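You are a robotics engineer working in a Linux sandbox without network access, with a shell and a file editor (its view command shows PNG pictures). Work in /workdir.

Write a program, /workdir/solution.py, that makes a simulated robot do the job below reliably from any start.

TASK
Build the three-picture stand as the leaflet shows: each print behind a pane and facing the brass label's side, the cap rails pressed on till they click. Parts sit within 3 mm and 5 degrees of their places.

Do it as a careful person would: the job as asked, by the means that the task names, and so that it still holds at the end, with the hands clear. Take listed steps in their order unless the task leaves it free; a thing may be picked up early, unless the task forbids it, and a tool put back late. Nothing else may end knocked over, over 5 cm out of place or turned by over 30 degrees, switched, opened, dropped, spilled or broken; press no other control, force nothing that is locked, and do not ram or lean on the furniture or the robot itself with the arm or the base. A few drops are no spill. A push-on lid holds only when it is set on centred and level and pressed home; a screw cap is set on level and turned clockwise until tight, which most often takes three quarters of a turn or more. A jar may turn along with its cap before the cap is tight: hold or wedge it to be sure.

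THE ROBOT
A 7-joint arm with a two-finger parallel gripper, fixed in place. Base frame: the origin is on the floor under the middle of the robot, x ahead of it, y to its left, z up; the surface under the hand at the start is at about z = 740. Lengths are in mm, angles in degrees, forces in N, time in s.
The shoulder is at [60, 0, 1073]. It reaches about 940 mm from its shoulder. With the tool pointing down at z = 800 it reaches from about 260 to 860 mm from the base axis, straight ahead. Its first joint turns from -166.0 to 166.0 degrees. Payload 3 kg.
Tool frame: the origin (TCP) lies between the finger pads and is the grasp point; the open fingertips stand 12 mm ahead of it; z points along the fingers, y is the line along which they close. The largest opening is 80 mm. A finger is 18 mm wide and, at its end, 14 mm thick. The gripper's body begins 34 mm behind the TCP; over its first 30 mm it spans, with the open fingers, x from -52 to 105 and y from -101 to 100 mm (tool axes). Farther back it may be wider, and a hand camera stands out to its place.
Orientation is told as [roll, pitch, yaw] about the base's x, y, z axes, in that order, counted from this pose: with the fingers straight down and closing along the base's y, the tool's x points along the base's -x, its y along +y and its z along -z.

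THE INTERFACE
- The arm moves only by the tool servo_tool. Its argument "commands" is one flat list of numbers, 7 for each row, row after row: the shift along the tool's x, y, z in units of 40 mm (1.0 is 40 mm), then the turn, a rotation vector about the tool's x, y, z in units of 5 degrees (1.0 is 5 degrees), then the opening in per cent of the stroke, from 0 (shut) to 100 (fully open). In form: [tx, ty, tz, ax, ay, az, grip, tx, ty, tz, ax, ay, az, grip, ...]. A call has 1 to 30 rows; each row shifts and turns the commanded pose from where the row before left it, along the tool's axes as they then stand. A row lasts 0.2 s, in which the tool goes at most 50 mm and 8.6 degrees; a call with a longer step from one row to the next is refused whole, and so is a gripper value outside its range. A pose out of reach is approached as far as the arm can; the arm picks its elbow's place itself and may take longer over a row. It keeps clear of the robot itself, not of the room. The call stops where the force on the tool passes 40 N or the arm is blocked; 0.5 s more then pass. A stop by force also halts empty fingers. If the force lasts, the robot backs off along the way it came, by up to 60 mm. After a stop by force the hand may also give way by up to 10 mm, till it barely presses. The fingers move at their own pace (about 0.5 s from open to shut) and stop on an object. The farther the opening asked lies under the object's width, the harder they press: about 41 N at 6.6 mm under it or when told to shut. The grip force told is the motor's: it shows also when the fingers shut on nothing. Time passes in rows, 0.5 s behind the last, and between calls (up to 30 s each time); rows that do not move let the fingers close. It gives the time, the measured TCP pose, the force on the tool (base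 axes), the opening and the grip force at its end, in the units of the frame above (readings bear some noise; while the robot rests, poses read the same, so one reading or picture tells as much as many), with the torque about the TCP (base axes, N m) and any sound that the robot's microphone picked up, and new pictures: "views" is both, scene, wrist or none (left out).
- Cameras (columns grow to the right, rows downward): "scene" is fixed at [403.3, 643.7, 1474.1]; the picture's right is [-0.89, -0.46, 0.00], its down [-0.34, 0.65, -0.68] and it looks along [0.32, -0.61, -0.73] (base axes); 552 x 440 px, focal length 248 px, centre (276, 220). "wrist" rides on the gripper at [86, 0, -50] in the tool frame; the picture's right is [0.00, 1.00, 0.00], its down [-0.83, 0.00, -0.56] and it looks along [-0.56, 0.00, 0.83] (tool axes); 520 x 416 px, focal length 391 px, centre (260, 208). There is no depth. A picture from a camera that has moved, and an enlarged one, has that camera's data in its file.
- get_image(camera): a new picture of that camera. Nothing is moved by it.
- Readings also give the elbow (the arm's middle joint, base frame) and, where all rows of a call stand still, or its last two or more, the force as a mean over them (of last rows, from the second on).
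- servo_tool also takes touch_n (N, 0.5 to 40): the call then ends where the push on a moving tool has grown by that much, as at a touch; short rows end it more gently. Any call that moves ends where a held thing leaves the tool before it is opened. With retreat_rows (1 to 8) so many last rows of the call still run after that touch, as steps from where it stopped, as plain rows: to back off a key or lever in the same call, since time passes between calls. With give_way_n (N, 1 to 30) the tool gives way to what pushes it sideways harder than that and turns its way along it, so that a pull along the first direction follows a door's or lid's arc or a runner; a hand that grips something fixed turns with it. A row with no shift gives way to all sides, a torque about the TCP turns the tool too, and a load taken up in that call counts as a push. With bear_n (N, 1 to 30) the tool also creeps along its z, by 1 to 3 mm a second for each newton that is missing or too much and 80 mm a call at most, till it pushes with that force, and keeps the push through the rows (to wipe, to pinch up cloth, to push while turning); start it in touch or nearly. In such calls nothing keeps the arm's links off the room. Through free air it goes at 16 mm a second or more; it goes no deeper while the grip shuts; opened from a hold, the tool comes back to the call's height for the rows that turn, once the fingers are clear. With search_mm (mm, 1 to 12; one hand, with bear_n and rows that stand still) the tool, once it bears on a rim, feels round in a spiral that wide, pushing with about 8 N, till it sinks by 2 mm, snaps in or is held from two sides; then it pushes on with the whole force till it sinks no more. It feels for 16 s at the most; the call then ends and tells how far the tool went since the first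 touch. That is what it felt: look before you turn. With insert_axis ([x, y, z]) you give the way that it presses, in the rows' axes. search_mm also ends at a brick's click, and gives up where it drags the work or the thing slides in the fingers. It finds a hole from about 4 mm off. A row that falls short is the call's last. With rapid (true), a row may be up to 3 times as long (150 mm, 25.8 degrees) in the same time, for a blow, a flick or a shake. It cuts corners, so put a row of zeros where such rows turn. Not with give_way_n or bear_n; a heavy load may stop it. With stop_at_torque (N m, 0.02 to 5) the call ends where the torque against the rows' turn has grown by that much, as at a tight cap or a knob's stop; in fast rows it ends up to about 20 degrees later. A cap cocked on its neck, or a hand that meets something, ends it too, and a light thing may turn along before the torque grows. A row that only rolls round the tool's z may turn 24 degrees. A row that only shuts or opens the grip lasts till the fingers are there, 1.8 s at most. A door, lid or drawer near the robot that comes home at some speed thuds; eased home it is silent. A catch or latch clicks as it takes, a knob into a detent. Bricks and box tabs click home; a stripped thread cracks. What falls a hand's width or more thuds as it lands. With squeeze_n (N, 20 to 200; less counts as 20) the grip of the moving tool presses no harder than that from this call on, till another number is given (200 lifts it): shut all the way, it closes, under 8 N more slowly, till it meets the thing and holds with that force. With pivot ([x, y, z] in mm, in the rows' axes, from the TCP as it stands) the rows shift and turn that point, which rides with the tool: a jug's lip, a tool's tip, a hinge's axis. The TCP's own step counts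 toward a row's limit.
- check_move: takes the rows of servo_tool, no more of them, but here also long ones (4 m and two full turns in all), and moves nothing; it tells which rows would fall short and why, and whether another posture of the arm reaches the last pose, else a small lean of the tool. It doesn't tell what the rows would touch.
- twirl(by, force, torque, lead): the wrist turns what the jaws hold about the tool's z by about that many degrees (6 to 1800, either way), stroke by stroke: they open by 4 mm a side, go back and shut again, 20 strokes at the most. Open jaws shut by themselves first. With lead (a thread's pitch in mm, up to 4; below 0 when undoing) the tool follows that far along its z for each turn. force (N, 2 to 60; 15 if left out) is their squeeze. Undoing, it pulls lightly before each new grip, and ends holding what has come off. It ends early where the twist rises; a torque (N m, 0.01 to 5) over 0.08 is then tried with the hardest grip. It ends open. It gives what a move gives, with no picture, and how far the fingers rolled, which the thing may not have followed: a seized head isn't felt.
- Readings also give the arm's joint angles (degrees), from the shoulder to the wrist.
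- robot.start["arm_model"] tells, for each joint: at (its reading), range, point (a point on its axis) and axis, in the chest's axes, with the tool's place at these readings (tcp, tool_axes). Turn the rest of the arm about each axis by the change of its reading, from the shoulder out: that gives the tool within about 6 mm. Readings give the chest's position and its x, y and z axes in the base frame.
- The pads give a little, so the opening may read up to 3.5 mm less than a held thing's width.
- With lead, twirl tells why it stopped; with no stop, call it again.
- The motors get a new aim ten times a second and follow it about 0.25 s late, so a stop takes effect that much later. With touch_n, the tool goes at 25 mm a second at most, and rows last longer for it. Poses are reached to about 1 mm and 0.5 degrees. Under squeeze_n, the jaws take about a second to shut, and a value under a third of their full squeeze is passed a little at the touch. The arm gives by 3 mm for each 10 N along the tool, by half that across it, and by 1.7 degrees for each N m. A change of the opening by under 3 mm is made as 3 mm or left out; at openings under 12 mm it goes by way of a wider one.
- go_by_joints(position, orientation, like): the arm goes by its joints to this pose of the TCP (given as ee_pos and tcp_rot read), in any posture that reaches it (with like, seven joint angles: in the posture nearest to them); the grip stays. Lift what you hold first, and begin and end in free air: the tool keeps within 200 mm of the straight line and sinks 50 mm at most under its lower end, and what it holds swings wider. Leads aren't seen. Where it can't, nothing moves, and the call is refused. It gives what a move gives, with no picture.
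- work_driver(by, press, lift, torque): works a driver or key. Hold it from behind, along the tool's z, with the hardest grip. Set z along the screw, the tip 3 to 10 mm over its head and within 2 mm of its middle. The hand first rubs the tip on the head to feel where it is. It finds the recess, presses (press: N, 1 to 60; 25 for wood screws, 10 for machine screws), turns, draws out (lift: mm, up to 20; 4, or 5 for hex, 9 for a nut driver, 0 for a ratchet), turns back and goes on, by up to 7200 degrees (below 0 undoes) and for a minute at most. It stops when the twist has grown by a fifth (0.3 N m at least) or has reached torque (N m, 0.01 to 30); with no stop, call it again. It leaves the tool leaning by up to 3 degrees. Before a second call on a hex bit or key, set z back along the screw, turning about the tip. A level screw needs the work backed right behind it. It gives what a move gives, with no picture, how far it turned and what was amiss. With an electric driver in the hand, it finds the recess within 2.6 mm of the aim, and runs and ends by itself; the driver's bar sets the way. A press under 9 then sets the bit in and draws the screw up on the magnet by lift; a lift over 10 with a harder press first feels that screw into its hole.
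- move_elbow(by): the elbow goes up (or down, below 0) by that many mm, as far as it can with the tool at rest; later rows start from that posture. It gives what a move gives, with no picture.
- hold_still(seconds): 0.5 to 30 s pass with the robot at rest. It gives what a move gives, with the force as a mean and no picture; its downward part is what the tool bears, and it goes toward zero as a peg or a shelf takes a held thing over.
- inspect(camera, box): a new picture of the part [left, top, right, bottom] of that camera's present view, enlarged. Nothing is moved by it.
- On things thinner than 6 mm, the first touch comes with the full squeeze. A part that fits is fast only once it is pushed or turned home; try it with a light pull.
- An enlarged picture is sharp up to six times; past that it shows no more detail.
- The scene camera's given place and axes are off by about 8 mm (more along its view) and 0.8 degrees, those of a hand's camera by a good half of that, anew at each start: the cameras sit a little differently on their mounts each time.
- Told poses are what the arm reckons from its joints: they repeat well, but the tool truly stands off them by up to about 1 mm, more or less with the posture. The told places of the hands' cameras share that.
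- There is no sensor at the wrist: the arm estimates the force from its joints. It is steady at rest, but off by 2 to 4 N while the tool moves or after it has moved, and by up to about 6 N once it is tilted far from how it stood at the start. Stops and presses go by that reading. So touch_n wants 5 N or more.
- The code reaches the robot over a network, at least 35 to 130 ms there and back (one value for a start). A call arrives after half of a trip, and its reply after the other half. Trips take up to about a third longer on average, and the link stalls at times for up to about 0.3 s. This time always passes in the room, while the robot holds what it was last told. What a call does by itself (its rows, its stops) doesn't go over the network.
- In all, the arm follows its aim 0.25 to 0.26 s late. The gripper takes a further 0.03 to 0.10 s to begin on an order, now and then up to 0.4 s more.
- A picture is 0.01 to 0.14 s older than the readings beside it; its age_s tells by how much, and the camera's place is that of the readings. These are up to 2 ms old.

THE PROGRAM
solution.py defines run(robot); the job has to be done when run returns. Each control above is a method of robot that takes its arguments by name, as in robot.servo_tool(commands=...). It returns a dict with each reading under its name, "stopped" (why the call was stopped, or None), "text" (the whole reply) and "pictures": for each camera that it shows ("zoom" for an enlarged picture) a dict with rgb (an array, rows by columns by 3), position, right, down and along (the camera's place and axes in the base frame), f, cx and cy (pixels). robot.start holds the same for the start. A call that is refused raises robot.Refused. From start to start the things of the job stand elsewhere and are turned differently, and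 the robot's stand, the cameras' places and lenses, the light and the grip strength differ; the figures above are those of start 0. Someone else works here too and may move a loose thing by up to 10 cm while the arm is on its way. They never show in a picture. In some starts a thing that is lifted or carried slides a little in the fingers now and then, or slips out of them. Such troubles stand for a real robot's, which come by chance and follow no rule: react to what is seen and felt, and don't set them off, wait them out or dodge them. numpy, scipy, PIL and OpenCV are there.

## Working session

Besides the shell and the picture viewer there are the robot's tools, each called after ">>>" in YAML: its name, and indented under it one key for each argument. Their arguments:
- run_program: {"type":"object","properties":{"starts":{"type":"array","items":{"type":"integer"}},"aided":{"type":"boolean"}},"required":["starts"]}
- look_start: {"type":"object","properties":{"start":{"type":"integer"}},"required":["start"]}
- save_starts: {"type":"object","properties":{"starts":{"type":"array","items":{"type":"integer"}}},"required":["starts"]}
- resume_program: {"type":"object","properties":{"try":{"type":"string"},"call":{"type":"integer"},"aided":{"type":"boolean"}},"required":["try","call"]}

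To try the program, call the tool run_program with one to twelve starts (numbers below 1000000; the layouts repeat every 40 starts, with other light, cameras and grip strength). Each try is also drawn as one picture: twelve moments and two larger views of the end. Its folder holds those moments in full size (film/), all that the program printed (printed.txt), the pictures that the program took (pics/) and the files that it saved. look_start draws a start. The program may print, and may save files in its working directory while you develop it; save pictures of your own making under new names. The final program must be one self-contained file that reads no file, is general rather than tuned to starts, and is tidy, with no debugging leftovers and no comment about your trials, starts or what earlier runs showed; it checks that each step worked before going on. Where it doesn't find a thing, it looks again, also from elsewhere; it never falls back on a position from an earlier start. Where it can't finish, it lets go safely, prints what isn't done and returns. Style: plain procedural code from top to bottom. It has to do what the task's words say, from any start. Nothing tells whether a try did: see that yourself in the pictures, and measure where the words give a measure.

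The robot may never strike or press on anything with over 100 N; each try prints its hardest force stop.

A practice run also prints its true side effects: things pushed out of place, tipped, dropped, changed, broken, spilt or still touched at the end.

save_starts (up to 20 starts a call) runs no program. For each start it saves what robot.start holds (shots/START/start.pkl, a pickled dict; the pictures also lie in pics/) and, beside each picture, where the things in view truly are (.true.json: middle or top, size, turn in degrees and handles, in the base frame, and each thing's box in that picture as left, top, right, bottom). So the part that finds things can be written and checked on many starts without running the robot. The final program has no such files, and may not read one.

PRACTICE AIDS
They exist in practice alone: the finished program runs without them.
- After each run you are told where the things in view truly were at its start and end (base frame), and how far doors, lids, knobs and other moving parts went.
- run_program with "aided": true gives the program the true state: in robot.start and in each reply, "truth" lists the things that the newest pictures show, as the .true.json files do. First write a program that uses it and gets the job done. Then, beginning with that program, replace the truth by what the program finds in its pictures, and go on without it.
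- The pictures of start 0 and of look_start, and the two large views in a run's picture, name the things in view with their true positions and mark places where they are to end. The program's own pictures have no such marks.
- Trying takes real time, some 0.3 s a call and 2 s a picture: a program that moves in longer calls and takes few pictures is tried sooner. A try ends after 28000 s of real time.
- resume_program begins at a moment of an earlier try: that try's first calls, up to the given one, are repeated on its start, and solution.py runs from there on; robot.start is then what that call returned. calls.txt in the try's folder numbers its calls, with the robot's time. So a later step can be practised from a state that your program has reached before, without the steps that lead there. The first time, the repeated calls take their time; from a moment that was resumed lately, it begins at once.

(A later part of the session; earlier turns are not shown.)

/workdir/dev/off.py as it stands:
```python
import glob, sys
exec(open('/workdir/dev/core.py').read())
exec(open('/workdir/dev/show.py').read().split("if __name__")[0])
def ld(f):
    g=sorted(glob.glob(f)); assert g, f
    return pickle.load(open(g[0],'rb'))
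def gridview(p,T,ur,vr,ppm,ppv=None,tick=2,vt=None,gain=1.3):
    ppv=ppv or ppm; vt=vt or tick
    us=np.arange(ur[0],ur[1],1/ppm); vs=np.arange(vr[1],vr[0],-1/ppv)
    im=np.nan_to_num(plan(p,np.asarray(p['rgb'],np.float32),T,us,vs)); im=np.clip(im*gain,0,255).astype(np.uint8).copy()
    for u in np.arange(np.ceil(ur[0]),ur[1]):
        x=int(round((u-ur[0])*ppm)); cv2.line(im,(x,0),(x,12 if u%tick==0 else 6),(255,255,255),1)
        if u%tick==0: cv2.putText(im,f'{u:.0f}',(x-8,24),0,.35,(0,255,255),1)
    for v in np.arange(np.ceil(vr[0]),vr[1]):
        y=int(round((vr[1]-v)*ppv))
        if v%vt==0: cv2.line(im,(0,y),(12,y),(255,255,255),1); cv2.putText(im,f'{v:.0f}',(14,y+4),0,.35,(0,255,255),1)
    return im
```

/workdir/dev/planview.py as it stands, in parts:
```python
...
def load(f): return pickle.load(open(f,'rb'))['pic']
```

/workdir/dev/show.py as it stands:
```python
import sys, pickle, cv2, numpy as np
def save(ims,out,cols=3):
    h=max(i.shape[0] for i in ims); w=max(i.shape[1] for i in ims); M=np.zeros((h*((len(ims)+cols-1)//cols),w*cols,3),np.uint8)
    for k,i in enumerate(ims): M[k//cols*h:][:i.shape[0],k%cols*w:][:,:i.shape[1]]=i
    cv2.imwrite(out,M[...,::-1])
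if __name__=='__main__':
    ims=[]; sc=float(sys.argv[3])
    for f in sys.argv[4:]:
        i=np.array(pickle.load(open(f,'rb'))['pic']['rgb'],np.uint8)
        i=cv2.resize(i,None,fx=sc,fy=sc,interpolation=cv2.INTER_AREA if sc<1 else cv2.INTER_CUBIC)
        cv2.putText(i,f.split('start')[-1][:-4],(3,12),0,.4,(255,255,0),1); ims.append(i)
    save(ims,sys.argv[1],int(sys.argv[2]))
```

>>> run_program:
  starts: [1,41,11,12,13,14]
  aided: true

```text
start 1: the program ran to its end; ended at 269 s after 201 calls; force stops 6, the hardest at 47 N; side effects: trio print0 is still touched; picture: runs/017_start1/film.png
truly, at the start (base frame, mm): grooved gilt frame middle [719.0, 394.0, 808.0], turned -45.0 degrees; red flower print middle [268.0, 692.0, 799.0], turned -45.0 degrees; acrylic pane middle [268.0, 847.0, 799.0], turned -45.0 degrees; grooved gilt frame middle [641.0, 316.0, 808.0], turned -45.0 degrees; blue flower print middle [190.0, 614.0, 799.0], turned -45.0 degrees; acrylic pane middle [190.0, 770.0, 799.0], turned -45.0 degrees; grooved gilt frame middle [564.0, 238.0, 808.0], turned -45.0 degrees; yellow flower print middle [345.0, 770.0, 799.0], turned -45.0 degrees; acrylic pane middle [112.0, 692.0, 799.0], turned -45.0 degrees; brass pillar middle [776.0, 295.0, 810.0], turned -45.0 degrees; brass pillar middle [705.0, 224.0, 810.0], turned -45.0 degrees; cap rail middle [302.0, 528.0, 756.0], turned -41.0 degrees; cap rail middle [402.0, 408.0, 756.0], turned -141.0 degrees; cap rail middle [479.0, 351.0, 756.0], turned -43.0 degrees
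truly, at the end (base frame, mm): red flower print middle [261.0, 684.0, 818.0], turned -45.0 degrees; acrylic pane middle [267.0, 847.0, 799.0], turned -45.0 degrees; blue flower print middle [188.0, 611.0, 799.0], turned -45.0 degrees; acrylic pane middle [188.0, 768.0, 799.0], turned -45.0 degrees; yellow flower print middle [344.0, 769.0, 799.0], turned -45.0 degrees; acrylic pane middle [110.0, 690.0, 799.0], turned -45.0 degrees; cap rail middle [302.0, 528.0, 756.0], turned -41.0 degrees; mantel job board middle [454.0, 504.0, 754.0], turned -45.0 degrees; walnut plinth middle [493.0, 542.0, 764.0], turned -45.0 degrees; shirt tray middle [295.0, 1080.0, 785.0], turned -45.0 degrees; yellow shirt middle [294.0, 1084.0, 776.0], its own corners (two of the hem, then the upper outer ends) [[230.0, 999.0, 746.0], [310.0, 1044.0, 746.0], [386.0, 1090.0, 752.0], [204.0, 1074.0, 745.0]], the middle of its top edge [330.0, 1191.0, 752.0], 21% lying open; leaflet middle [721.0, 751.0, 873.0], turned -49.0 degrees
['frame-90 0 [12.7, 12.7, 12.7] [ 0. -3.  1.] 0 z60']

start 41: the program ran to its end; ended at 257 s after 209 calls; force stops 11, the hardest at 52 N; side effects: none; picture: runs/017_start41/film.png
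truly, at the start (base frame, mm): grooved gilt frame middle [719.0, 394.0, 808.0], turned -45.0 degrees; red flower print middle [268.0, 692.0, 799.0], turned -45.0 degrees; acrylic pane middle [268.0, 847.0, 799.0], turned -45.0 degrees; grooved gilt frame middle [641.0, 316.0, 808.0], turned -45.0 degrees; blue flower print middle [190.0, 614.0, 799.0], turned -45.0 degrees; acrylic pane middle [190.0, 770.0, 799.0], turned -45.0 degrees; grooved gilt frame middle [564.0, 238.0, 808.0], turned -45.0 degrees; yellow flower print middle [345.0, 770.0, 799.0], turned -45.0 degrees; acrylic pane middle [112.0, 692.0, 799.0], turned -45.0 degrees; brass pillar middle [776.0, 295.0, 810.0], turned -45.0 degrees; brass pillar middle [705.0, 224.0, 810.0], turned -45.0 degrees; cap rail middle [302.0, 528.0, 756.0], turned -41.0 degrees; cap rail middle [402.0, 408.0, 756.0], turned -141.0 degrees; cap rail middle [479.0, 351.0, 756.0], turned -43.0 degrees; mantel job board middle [454.0, 503.0, 754.0], turned -45.0 degrees
truly, at the end (base frame, mm): grooved gilt frame middle [719.0, 394.0, 808.0], turned -45.0 degrees; red flower print middle [263.0, 691.0, 799.0], turned -45.0 degrees; acrylic pane middle [263.0, 843.0, 799.0], turned -45.0 degrees; grooved gilt frame middle [642.0, 315.0, 808.0], turned -45.0 degrees; acrylic pane middle [186.0, 765.0, 799.0], turned -45.0 degrees; grooved gilt frame middle [564.0, 237.0, 808.0], turned -45.0 degrees; yellow flower print middle [341.0, 766.0, 799.0], turned -45.0 degrees; acrylic pane middle [108.0, 687.0, 799.0], turned -45.0 degrees; brass pillar middle [776.0, 295.0, 810.0], turned -45.0 degrees; brass pillar middle [705.0, 224.0, 810.0], turned -45.0 degrees; cap rail middle [301.0, 527.0, 756.0], turned -41.0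 degrees; cap rail middle [402.0, 407.0, 756.0], turned -141.0 degrees; cap rail middle [478.0, 350.0, 756.0], turned -43.0 degrees; mantel job board middle [453.0, 502.0, 754.0], turned -45.0 degrees; walnut plinth middle [492.0, 542.0, 764.0], turned -45.0 degrees; shirt tray middle [295.0, 1080.0, 785.0], turned -45.0 degrees
['print0 1 [28.8, 1.5, 1.5] [  3.  -0. -15.] 1 z69', 'print0 2 [23.4, 1.5, 1.5] [ 2. -1.  6.] 1 z70', 'print0 3 [1.5, 1.5, 1.5] [-3. -0.  5.] 1 z51', 'frame-90 2 [12.6, 12.6, 12.6] [  0.  -2. -11.] 0 z60', 'print0 1 [31.8, 1.5, 1.5] [  3.  -1. -14.] 1 z69', 'print0 2 [1.5, 1.5, 1.5] [-3. -1.  0.] 0 z60', 'print0 3 [1.5, 1.5, 1.5] [-1.  0.  6.] 1 z54', 'print0 4 [31.5, 1.5, 1.5] [-0.  0.  5.] 1 z70']

start 11: the program ran to its end; ended at 259 s after 186 calls; force stops 0; side effects: none; picture: runs/017_start11/film.png
truly, at the start (base frame, mm): grooved gilt frame middle [613.0, 359.0, 808.0], turned -45.0 degrees; red flower print middle [161.0, 656.0, 799.0], turned -45.0 degrees; acrylic pane middle [161.0, 812.0, 799.0], turned -45.0 degrees; grooved gilt frame middle [535.0, 281.0, 808.0], turned -45.0 degrees; blue flower print middle [84.0, 579.0, 799.0], turned -45.0 degrees; acrylic pane middle [84.0, 734.0, 799.0], turned -45.0 degrees; grooved gilt frame middle [457.0, 203.0, 808.0], turned -45.0 degrees; yellow flower print middle [239.0, 734.0, 799.0], turned -45.0 degrees; acrylic pane middle [6.0, 656.0, 799.0], turned -45.0 degrees; brass pillar middle [670.0, 260.0, 810.0], turned -45.0 degrees; brass pillar middle [599.0, 189.0, 810.0], turned -45.0 degrees; cap rail middle [209.0, 481.0, 756.0], turned 7.0 degrees; cap rail middle [284.0, 404.0, 756.0], turned -48.0 degrees; cap rail middle [373.0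, 316.0, 756.0], turned -43.0 degrees; walnut plinth middle [387.0, 507.0, 764.0], turned -45.0 degrees; mantel job board middle [348.0, 468.0, 754.0], turned -45.0 degrees
truly, at the end (base frame, mm): grooved gilt frame middle [613.0, 359.0, 808.0], turned -45.0 degrees; red flower print middle [160.0, 656.0, 799.0], turned -45.0 degrees; acrylic pane middle [161.0, 812.0, 799.0], turned -45.0 degrees; grooved gilt frame middle [550.0, 265.0, 808.0], turned -45.0 degrees; acrylic pane middle [84.0, 734.0, 799.0], turned -45.0 degrees; acrylic pane middle [6.0, 656.0, 799.0], turned -45.0 degrees; brass pillar middle [670.0, 260.0, 810.0], turned -45.0 degrees; cap rail middle [209.0, 481.0, 756.0], turned 7.0 degrees; mantel job board middle [348.0, 468.0, 754.0], turned -45.0 degrees; walnut plinth middle [387.0, 507.0, 764.0], turned -45.0 degrees; shirt tray middle [189.0, 1044.0, 785.0], turned -45.0 degrees; yellow shirt middle [187.0, 1049.0, 776.0], its own corners (two of the hem, then the upper outer ends) [[124.0, 964.0, 746.0], [204.0, 1009.0, 746.0], [279.0, 1054.0, 752.0], [98.0, 1038.0, 745.0]], the middle of its top edge [224.0, 1156.0, 752.0], 21% lying open
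['frame0 4 [17.6, 17.0, 17.0] [ 14.  -0. -43.] 20 z60', 'print0 3 [1.6, 1.6, 1.6] [ 1. -0. -8.] 1 z60']

start 12: the program ran to its end; ended at 261 s after 190 calls; force stops 2, the hardest at 40 N; side effects: none; picture: runs/017_start12/film.png
truly, at the start (base frame, mm): grooved gilt frame middle [684.0, 288.0, 808.0], turned -45.0 degrees; red flower print middle [232.0, 586.0, 799.0], turned -45.0 degrees; acrylic pane middle [232.0, 741.0, 799.0], turned -45.0 degrees; grooved gilt frame middle [606.0, 210.0, 808.0], turned -45.0 degrees; blue flower print middle [154.0, 508.0, 799.0], turned -45.0 degrees; acrylic pane middle [154.0, 664.0, 799.0], turned -45.0 degrees; grooved gilt frame middle [528.0, 132.0, 808.0], turned -45.0 degrees; yellow flower print middle [310.0, 664.0, 799.0], turned -45.0 degrees; acrylic pane middle [77.0, 586.0, 799.0], turned -45.0 degrees; brass pillar middle [740.0, 189.0, 810.0], turned -45.0 degrees; brass pillar middle [670.0, 118.0, 810.0], turned -45.0 degrees; cap rail middle [267.0, 422.0, 756.0], turned -41.0 degrees; cap rail middle [354.0, 317.0, 756.0], turned -119.0 degrees; cap rail middle [443.0, 245.0, 756.0], turned -43.0 degrees; mantel job board middle [419.0, 397.0, 754.0], turned -45.0 degrees; walnut plinth middle [458.0, 436.0, 764.0], turned -45.0 degrees
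truly, at the end (base frame, mm): grooved gilt frame middle [684.0, 288.0, 808.0], turned -45.0 degrees; red flower print middle [232.0, 585.0, 799.0], turned -45.0 degrees; acrylic pane middle [232.0, 741.0, 799.0], turned -45.0 degrees; grooved gilt frame middle [607.0, 210.0, 808.0], turned -45.0 degrees; blue flower print middle [153.0, 508.0, 799.0], turned -45.0 degrees; acrylic pane middle [154.0, 664.0, 799.0], turned -45.0 degrees; grooved gilt frame middle [528.0, 132.0, 808.0], turned -45.0 degrees; yellow flower print middle [310.0, 664.0, 799.0], turned -45.0 degrees; acrylic pane middle [77.0, 586.0, 799.0], turned -45.0 degrees; brass pillar middle [740.0, 189.0, 810.0], turned -45.0 degrees; brass pillar middle [670.0, 118.0, 810.0], turned -45.0 degrees; cap rail middle [354.0, 318.0, 756.0], turned -119.0 degrees; cap rail middle [443.0, 245.0, 756.0], turned -43.0 degrees; mantel job board middle [419.0, 397.0, 754.0], turned -45.0 degrees; walnut plinth middle [458.0, 436.0, 764.0], turned -45.0 degrees; shirt tray middle [260.0, 974.0, 785.0], turned -45.0 degrees
[]

start 13: the program ran to its end; ended at 246 s after 184 calls; force stops 0; side effects: none; picture: runs/017_start13/film.png
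truly, at the start (base frame, mm): grooved gilt frame middle [719.0, 323.0, 808.0], turned -45.0 degrees; red flower print middle [268.0, 621.0, 799.0], turned -45.0 degrees; acrylic pane middle [268.0, 777.0, 799.0], turned -45.0 degrees; grooved gilt frame middle [641.0, 245.0, 808.0], turned -45.0 degrees; blue flower print middle [190.0, 543.0, 799.0], turned -45.0 degrees; acrylic pane middle [190.0, 699.0, 799.0], turned -45.0 degrees; grooved gilt frame middle [564.0, 168.0, 808.0], turned -45.0 degrees; yellow flower print middle [345.0, 699.0, 799.0], turned -45.0 degrees; acrylic pane middle [112.0, 621.0, 799.0], turned -45.0 degrees; brass pillar middle [776.0, 224.0, 810.0], turned -45.0 degrees; brass pillar middle [705.0, 153.0, 810.0], turned -45.0 degrees; cap rail middle [286.0, 465.0, 756.0], turned -28.0 degrees; cap rail middle [410.0, 363.0, 756.0], turned 135.0 degrees; cap rail middle [479.0, 281.0, 756.0], turned -43.0 degrees; mantel job board middle [454.0, 433.0, 754.0], turned -45.0 degrees; walnut plinth middle [493.0, 472.0, 764.0], turned -45.0 degrees
truly, at the end (base frame, mm): grooved gilt frame middle [719.0, 323.0, 808.0], turned -45.0 degrees; red flower print middle [268.0, 620.0, 799.0], turned -45.0 degrees; acrylic pane middle [268.0, 777.0, 799.0], turned -45.0 degrees; grooved gilt frame middle [642.0, 246.0, 808.0], turned -45.0 degrees; acrylic pane middle [190.0, 699.0, 799.0], turned -45.0 degrees; grooved gilt frame middle [565.0, 167.0, 808.0], turned -45.0 degrees; yellow flower print middle [345.0, 699.0, 799.0], turned -45.0 degrees; acrylic pane middle [112.0, 621.0, 799.0], turned -45.0 degrees; brass pillar middle [776.0, 224.0, 810.0], turned -45.0 degrees; brass pillar middle [705.0, 153.0, 810.0], turned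 -45.0 degrees; cap rail middle [286.0, 465.0, 756.0], turned -28.0 degrees; cap rail middle [410.0, 364.0, 756.0], turned 135.0 degrees; cap rail middle [479.0, 281.0, 756.0], turned -43.0 degrees; mantel job board middle [454.0, 433.0, 754.0], turned -45.0 degrees; walnut plinth middle [493.0, 472.0, 764.0], turned -45.0 degrees; shirt tray middle [295.0, 1009.0, 785.0], turned -45.0 degrees
[]

start 14: the program ran to its end; ended at 249 s after 191 calls; force stops 1, the hardest at 40 N; side effects: trio print0 is still touched; picture: runs/017_start14/film.png
truly, at the start (base frame, mm): grooved gilt frame middle [648.0, 323.0, 808.0], turned -45.0 degrees; red flower print middle [197.0, 621.0, 799.0], turned -45.0 degrees; acrylic pane middle [197.0, 777.0, 799.0], turned -45.0 degrees; grooved gilt frame middle [571.0, 245.0, 808.0], turned -45.0 degrees; blue flower print middle [119.0, 543.0, 799.0], turned -45.0 degrees; acrylic pane middle [119.0, 699.0, 799.0], turned -45.0 degrees; grooved gilt frame middle [493.0, 168.0, 808.0], turned -45.0 degrees; yellow flower print middle [275.0, 699.0, 799.0], turned -45.0 degrees; acrylic pane middle [41.0, 621.0, 799.0], turned -45.0 degrees; brass pillar middle [705.0, 224.0, 810.0], turned -45.0 degrees; brass pillar middle [634.0, 153.0, 810.0], turned -45.0 degrees; cap rail middle [231.0, 457.0, 756.0], turned -41.0 degrees; cap rail middle [332.0, 353.0, 756.0], turned 44.0 degrees; cap rail middle [408.0, 281.0, 756.0], turned -43.0 degrees; walnut plinth middle [422.0, 472.0, 764.0], turned -45.0 degrees; mantel job board middle [383.0, 433.0, 754.0], turned -45.0 degrees
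truly, at the end (base frame, mm): grooved gilt frame middle [648.0, 323.0, 808.0], turned -45.0 degrees; red flower print middle [190.0, 614.0, 818.0], turned -45.0 degrees; acrylic pane middle [197.0, 777.0, 799.0], turned -45.0 degrees; grooved gilt frame middle [571.0, 245.0, 808.0], turned -45.0 degrees; blue flower print middle [118.0, 543.0, 799.0], turned -45.0 degrees; acrylic pane middle [119.0, 699.0, 799.0], turned -45.0 degrees; grooved gilt frame middle [494.0, 167.0, 808.0], turned -45.0 degrees; yellow flower print middle [275.0, 699.0, 799.0], turned -45.0 degrees; acrylic pane middle [41.0, 621.0, 799.0], turned -45.0 degrees; brass pillar middle [705.0, 224.0, 810.0], turned -45.0 degrees; brass pillar middle [634.0, 153.0, 810.0], turned -45.0 degrees; cap rail middle [231.0, 458.0, 756.0], turned -41.0 degrees; cap rail middle [332.0, 353.0, 756.0], turned 44.0 degrees; cap rail middle [408.0, 281.0, 756.0], turned -43.0 degrees; mantel job board middle [383.0, 433.0, 754.0], turned -45.0 degrees; walnut plinth middle [422.0, 472.0, 764.0], turned -45.0 degrees
[]
```

```bash
cd /workdir && python3 - <<'E'
exec(open('/workdir/dev/off.py').read())
ims=[]
for r in ('014_start0','012_start1','014_start2','014_start3'):
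    for n in ('print','pane'):
        for f in sorted(glob.glob(f'runs/{r}/d*_{n}_hover.pkl'))[:3:2]:
            d=pickle.load(open(f,'rb')); im=np.array(d['pic']['rgb'],np.uint8)[40:416,235:295]
            ims.append(cv2.resize(im,None,fx=1.6,fy=1.6,interpolation=cv2.INTER_CUBIC))
save(ims,'/tmp/a.png',16)
ims=[]
for r in ('014_start0','012_start1','014_start2','014_start3'):
    for n in ('print','pane'):
        f=sorted(glob.glob(f'runs/{r}/d*_{n}_hoverz.pkl'))[0]
        d=pickle.load(open(f,'rb')); ims.append(cv2.resize(np.array(d['pic']['rgb'],np.uint8),None,fx=.7,fy=.7,interpolation=cv2.INTER_AREA))
save(ims,'/tmp/b.png',4)
A=cv2.imread('/tmp/a.png');B=cv2.imread('/tmp/b.png'); save([A[...,::-1],B[...,::-1]],'/tmp/a.png',1)
E
```

```text
(no output)
```

View /tmp/a.png

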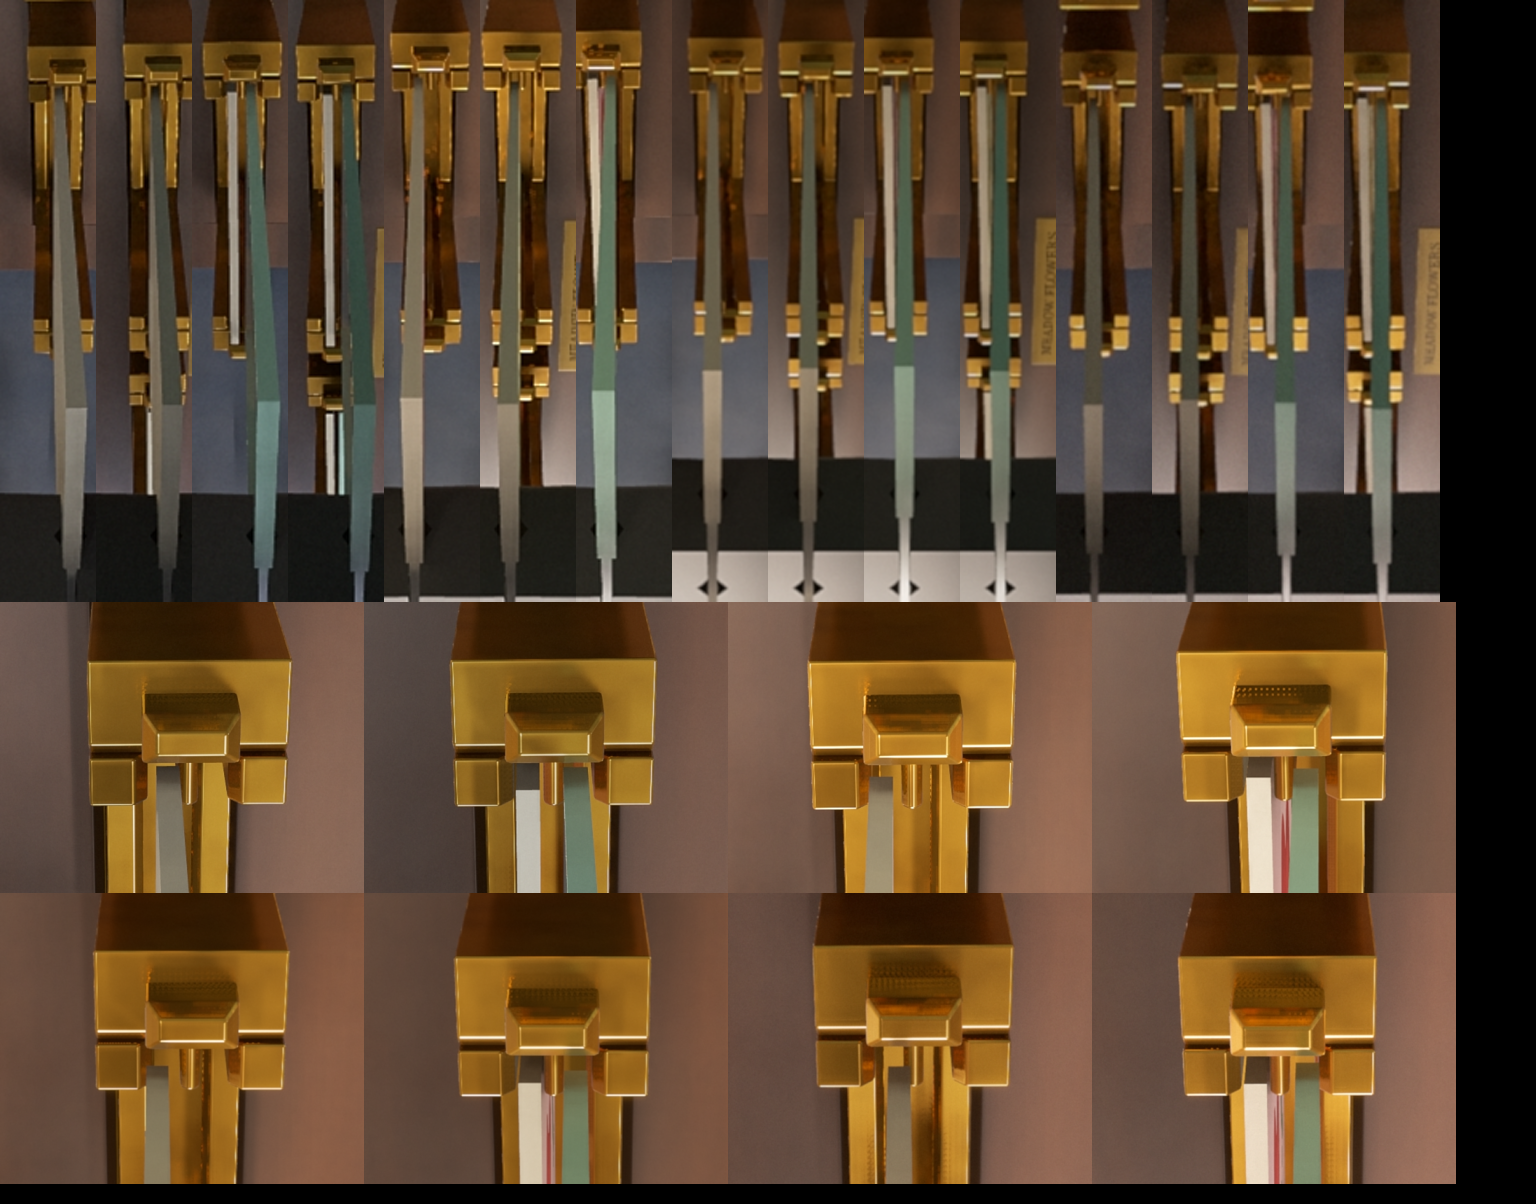

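```bash
cd /workdir && python3 dev/show.py /tmp/a.png 4 0.75 $(ls runs/014_start2/*cap_find*|tail -1) $(ls runs/014_start2/*cap_pre*|tail -1) $(ls runs/014_start2/*cap_near*|tail -1) $(ls runs/014_start2/*cap_near*|head -1) $(ls runs/014_start0/*cap_find*|head -1) $(ls runs/014_start0/*cap_pre*|head -1) $(ls runs/014_start0/*cap_held*|head -1) $(ls runs/014_start0/*cap_hover*|head -1) $(ls runs/014_start3/*cap_done*|tail -1) $(ls runs/014_start3/*pillar_pre*|head -1) $(ls runs/014_start3/*pillar_hover.*|tail -1) $(ls runs/014_start3/*pillar_done*|tail -1)
```

```text
(no output)
```

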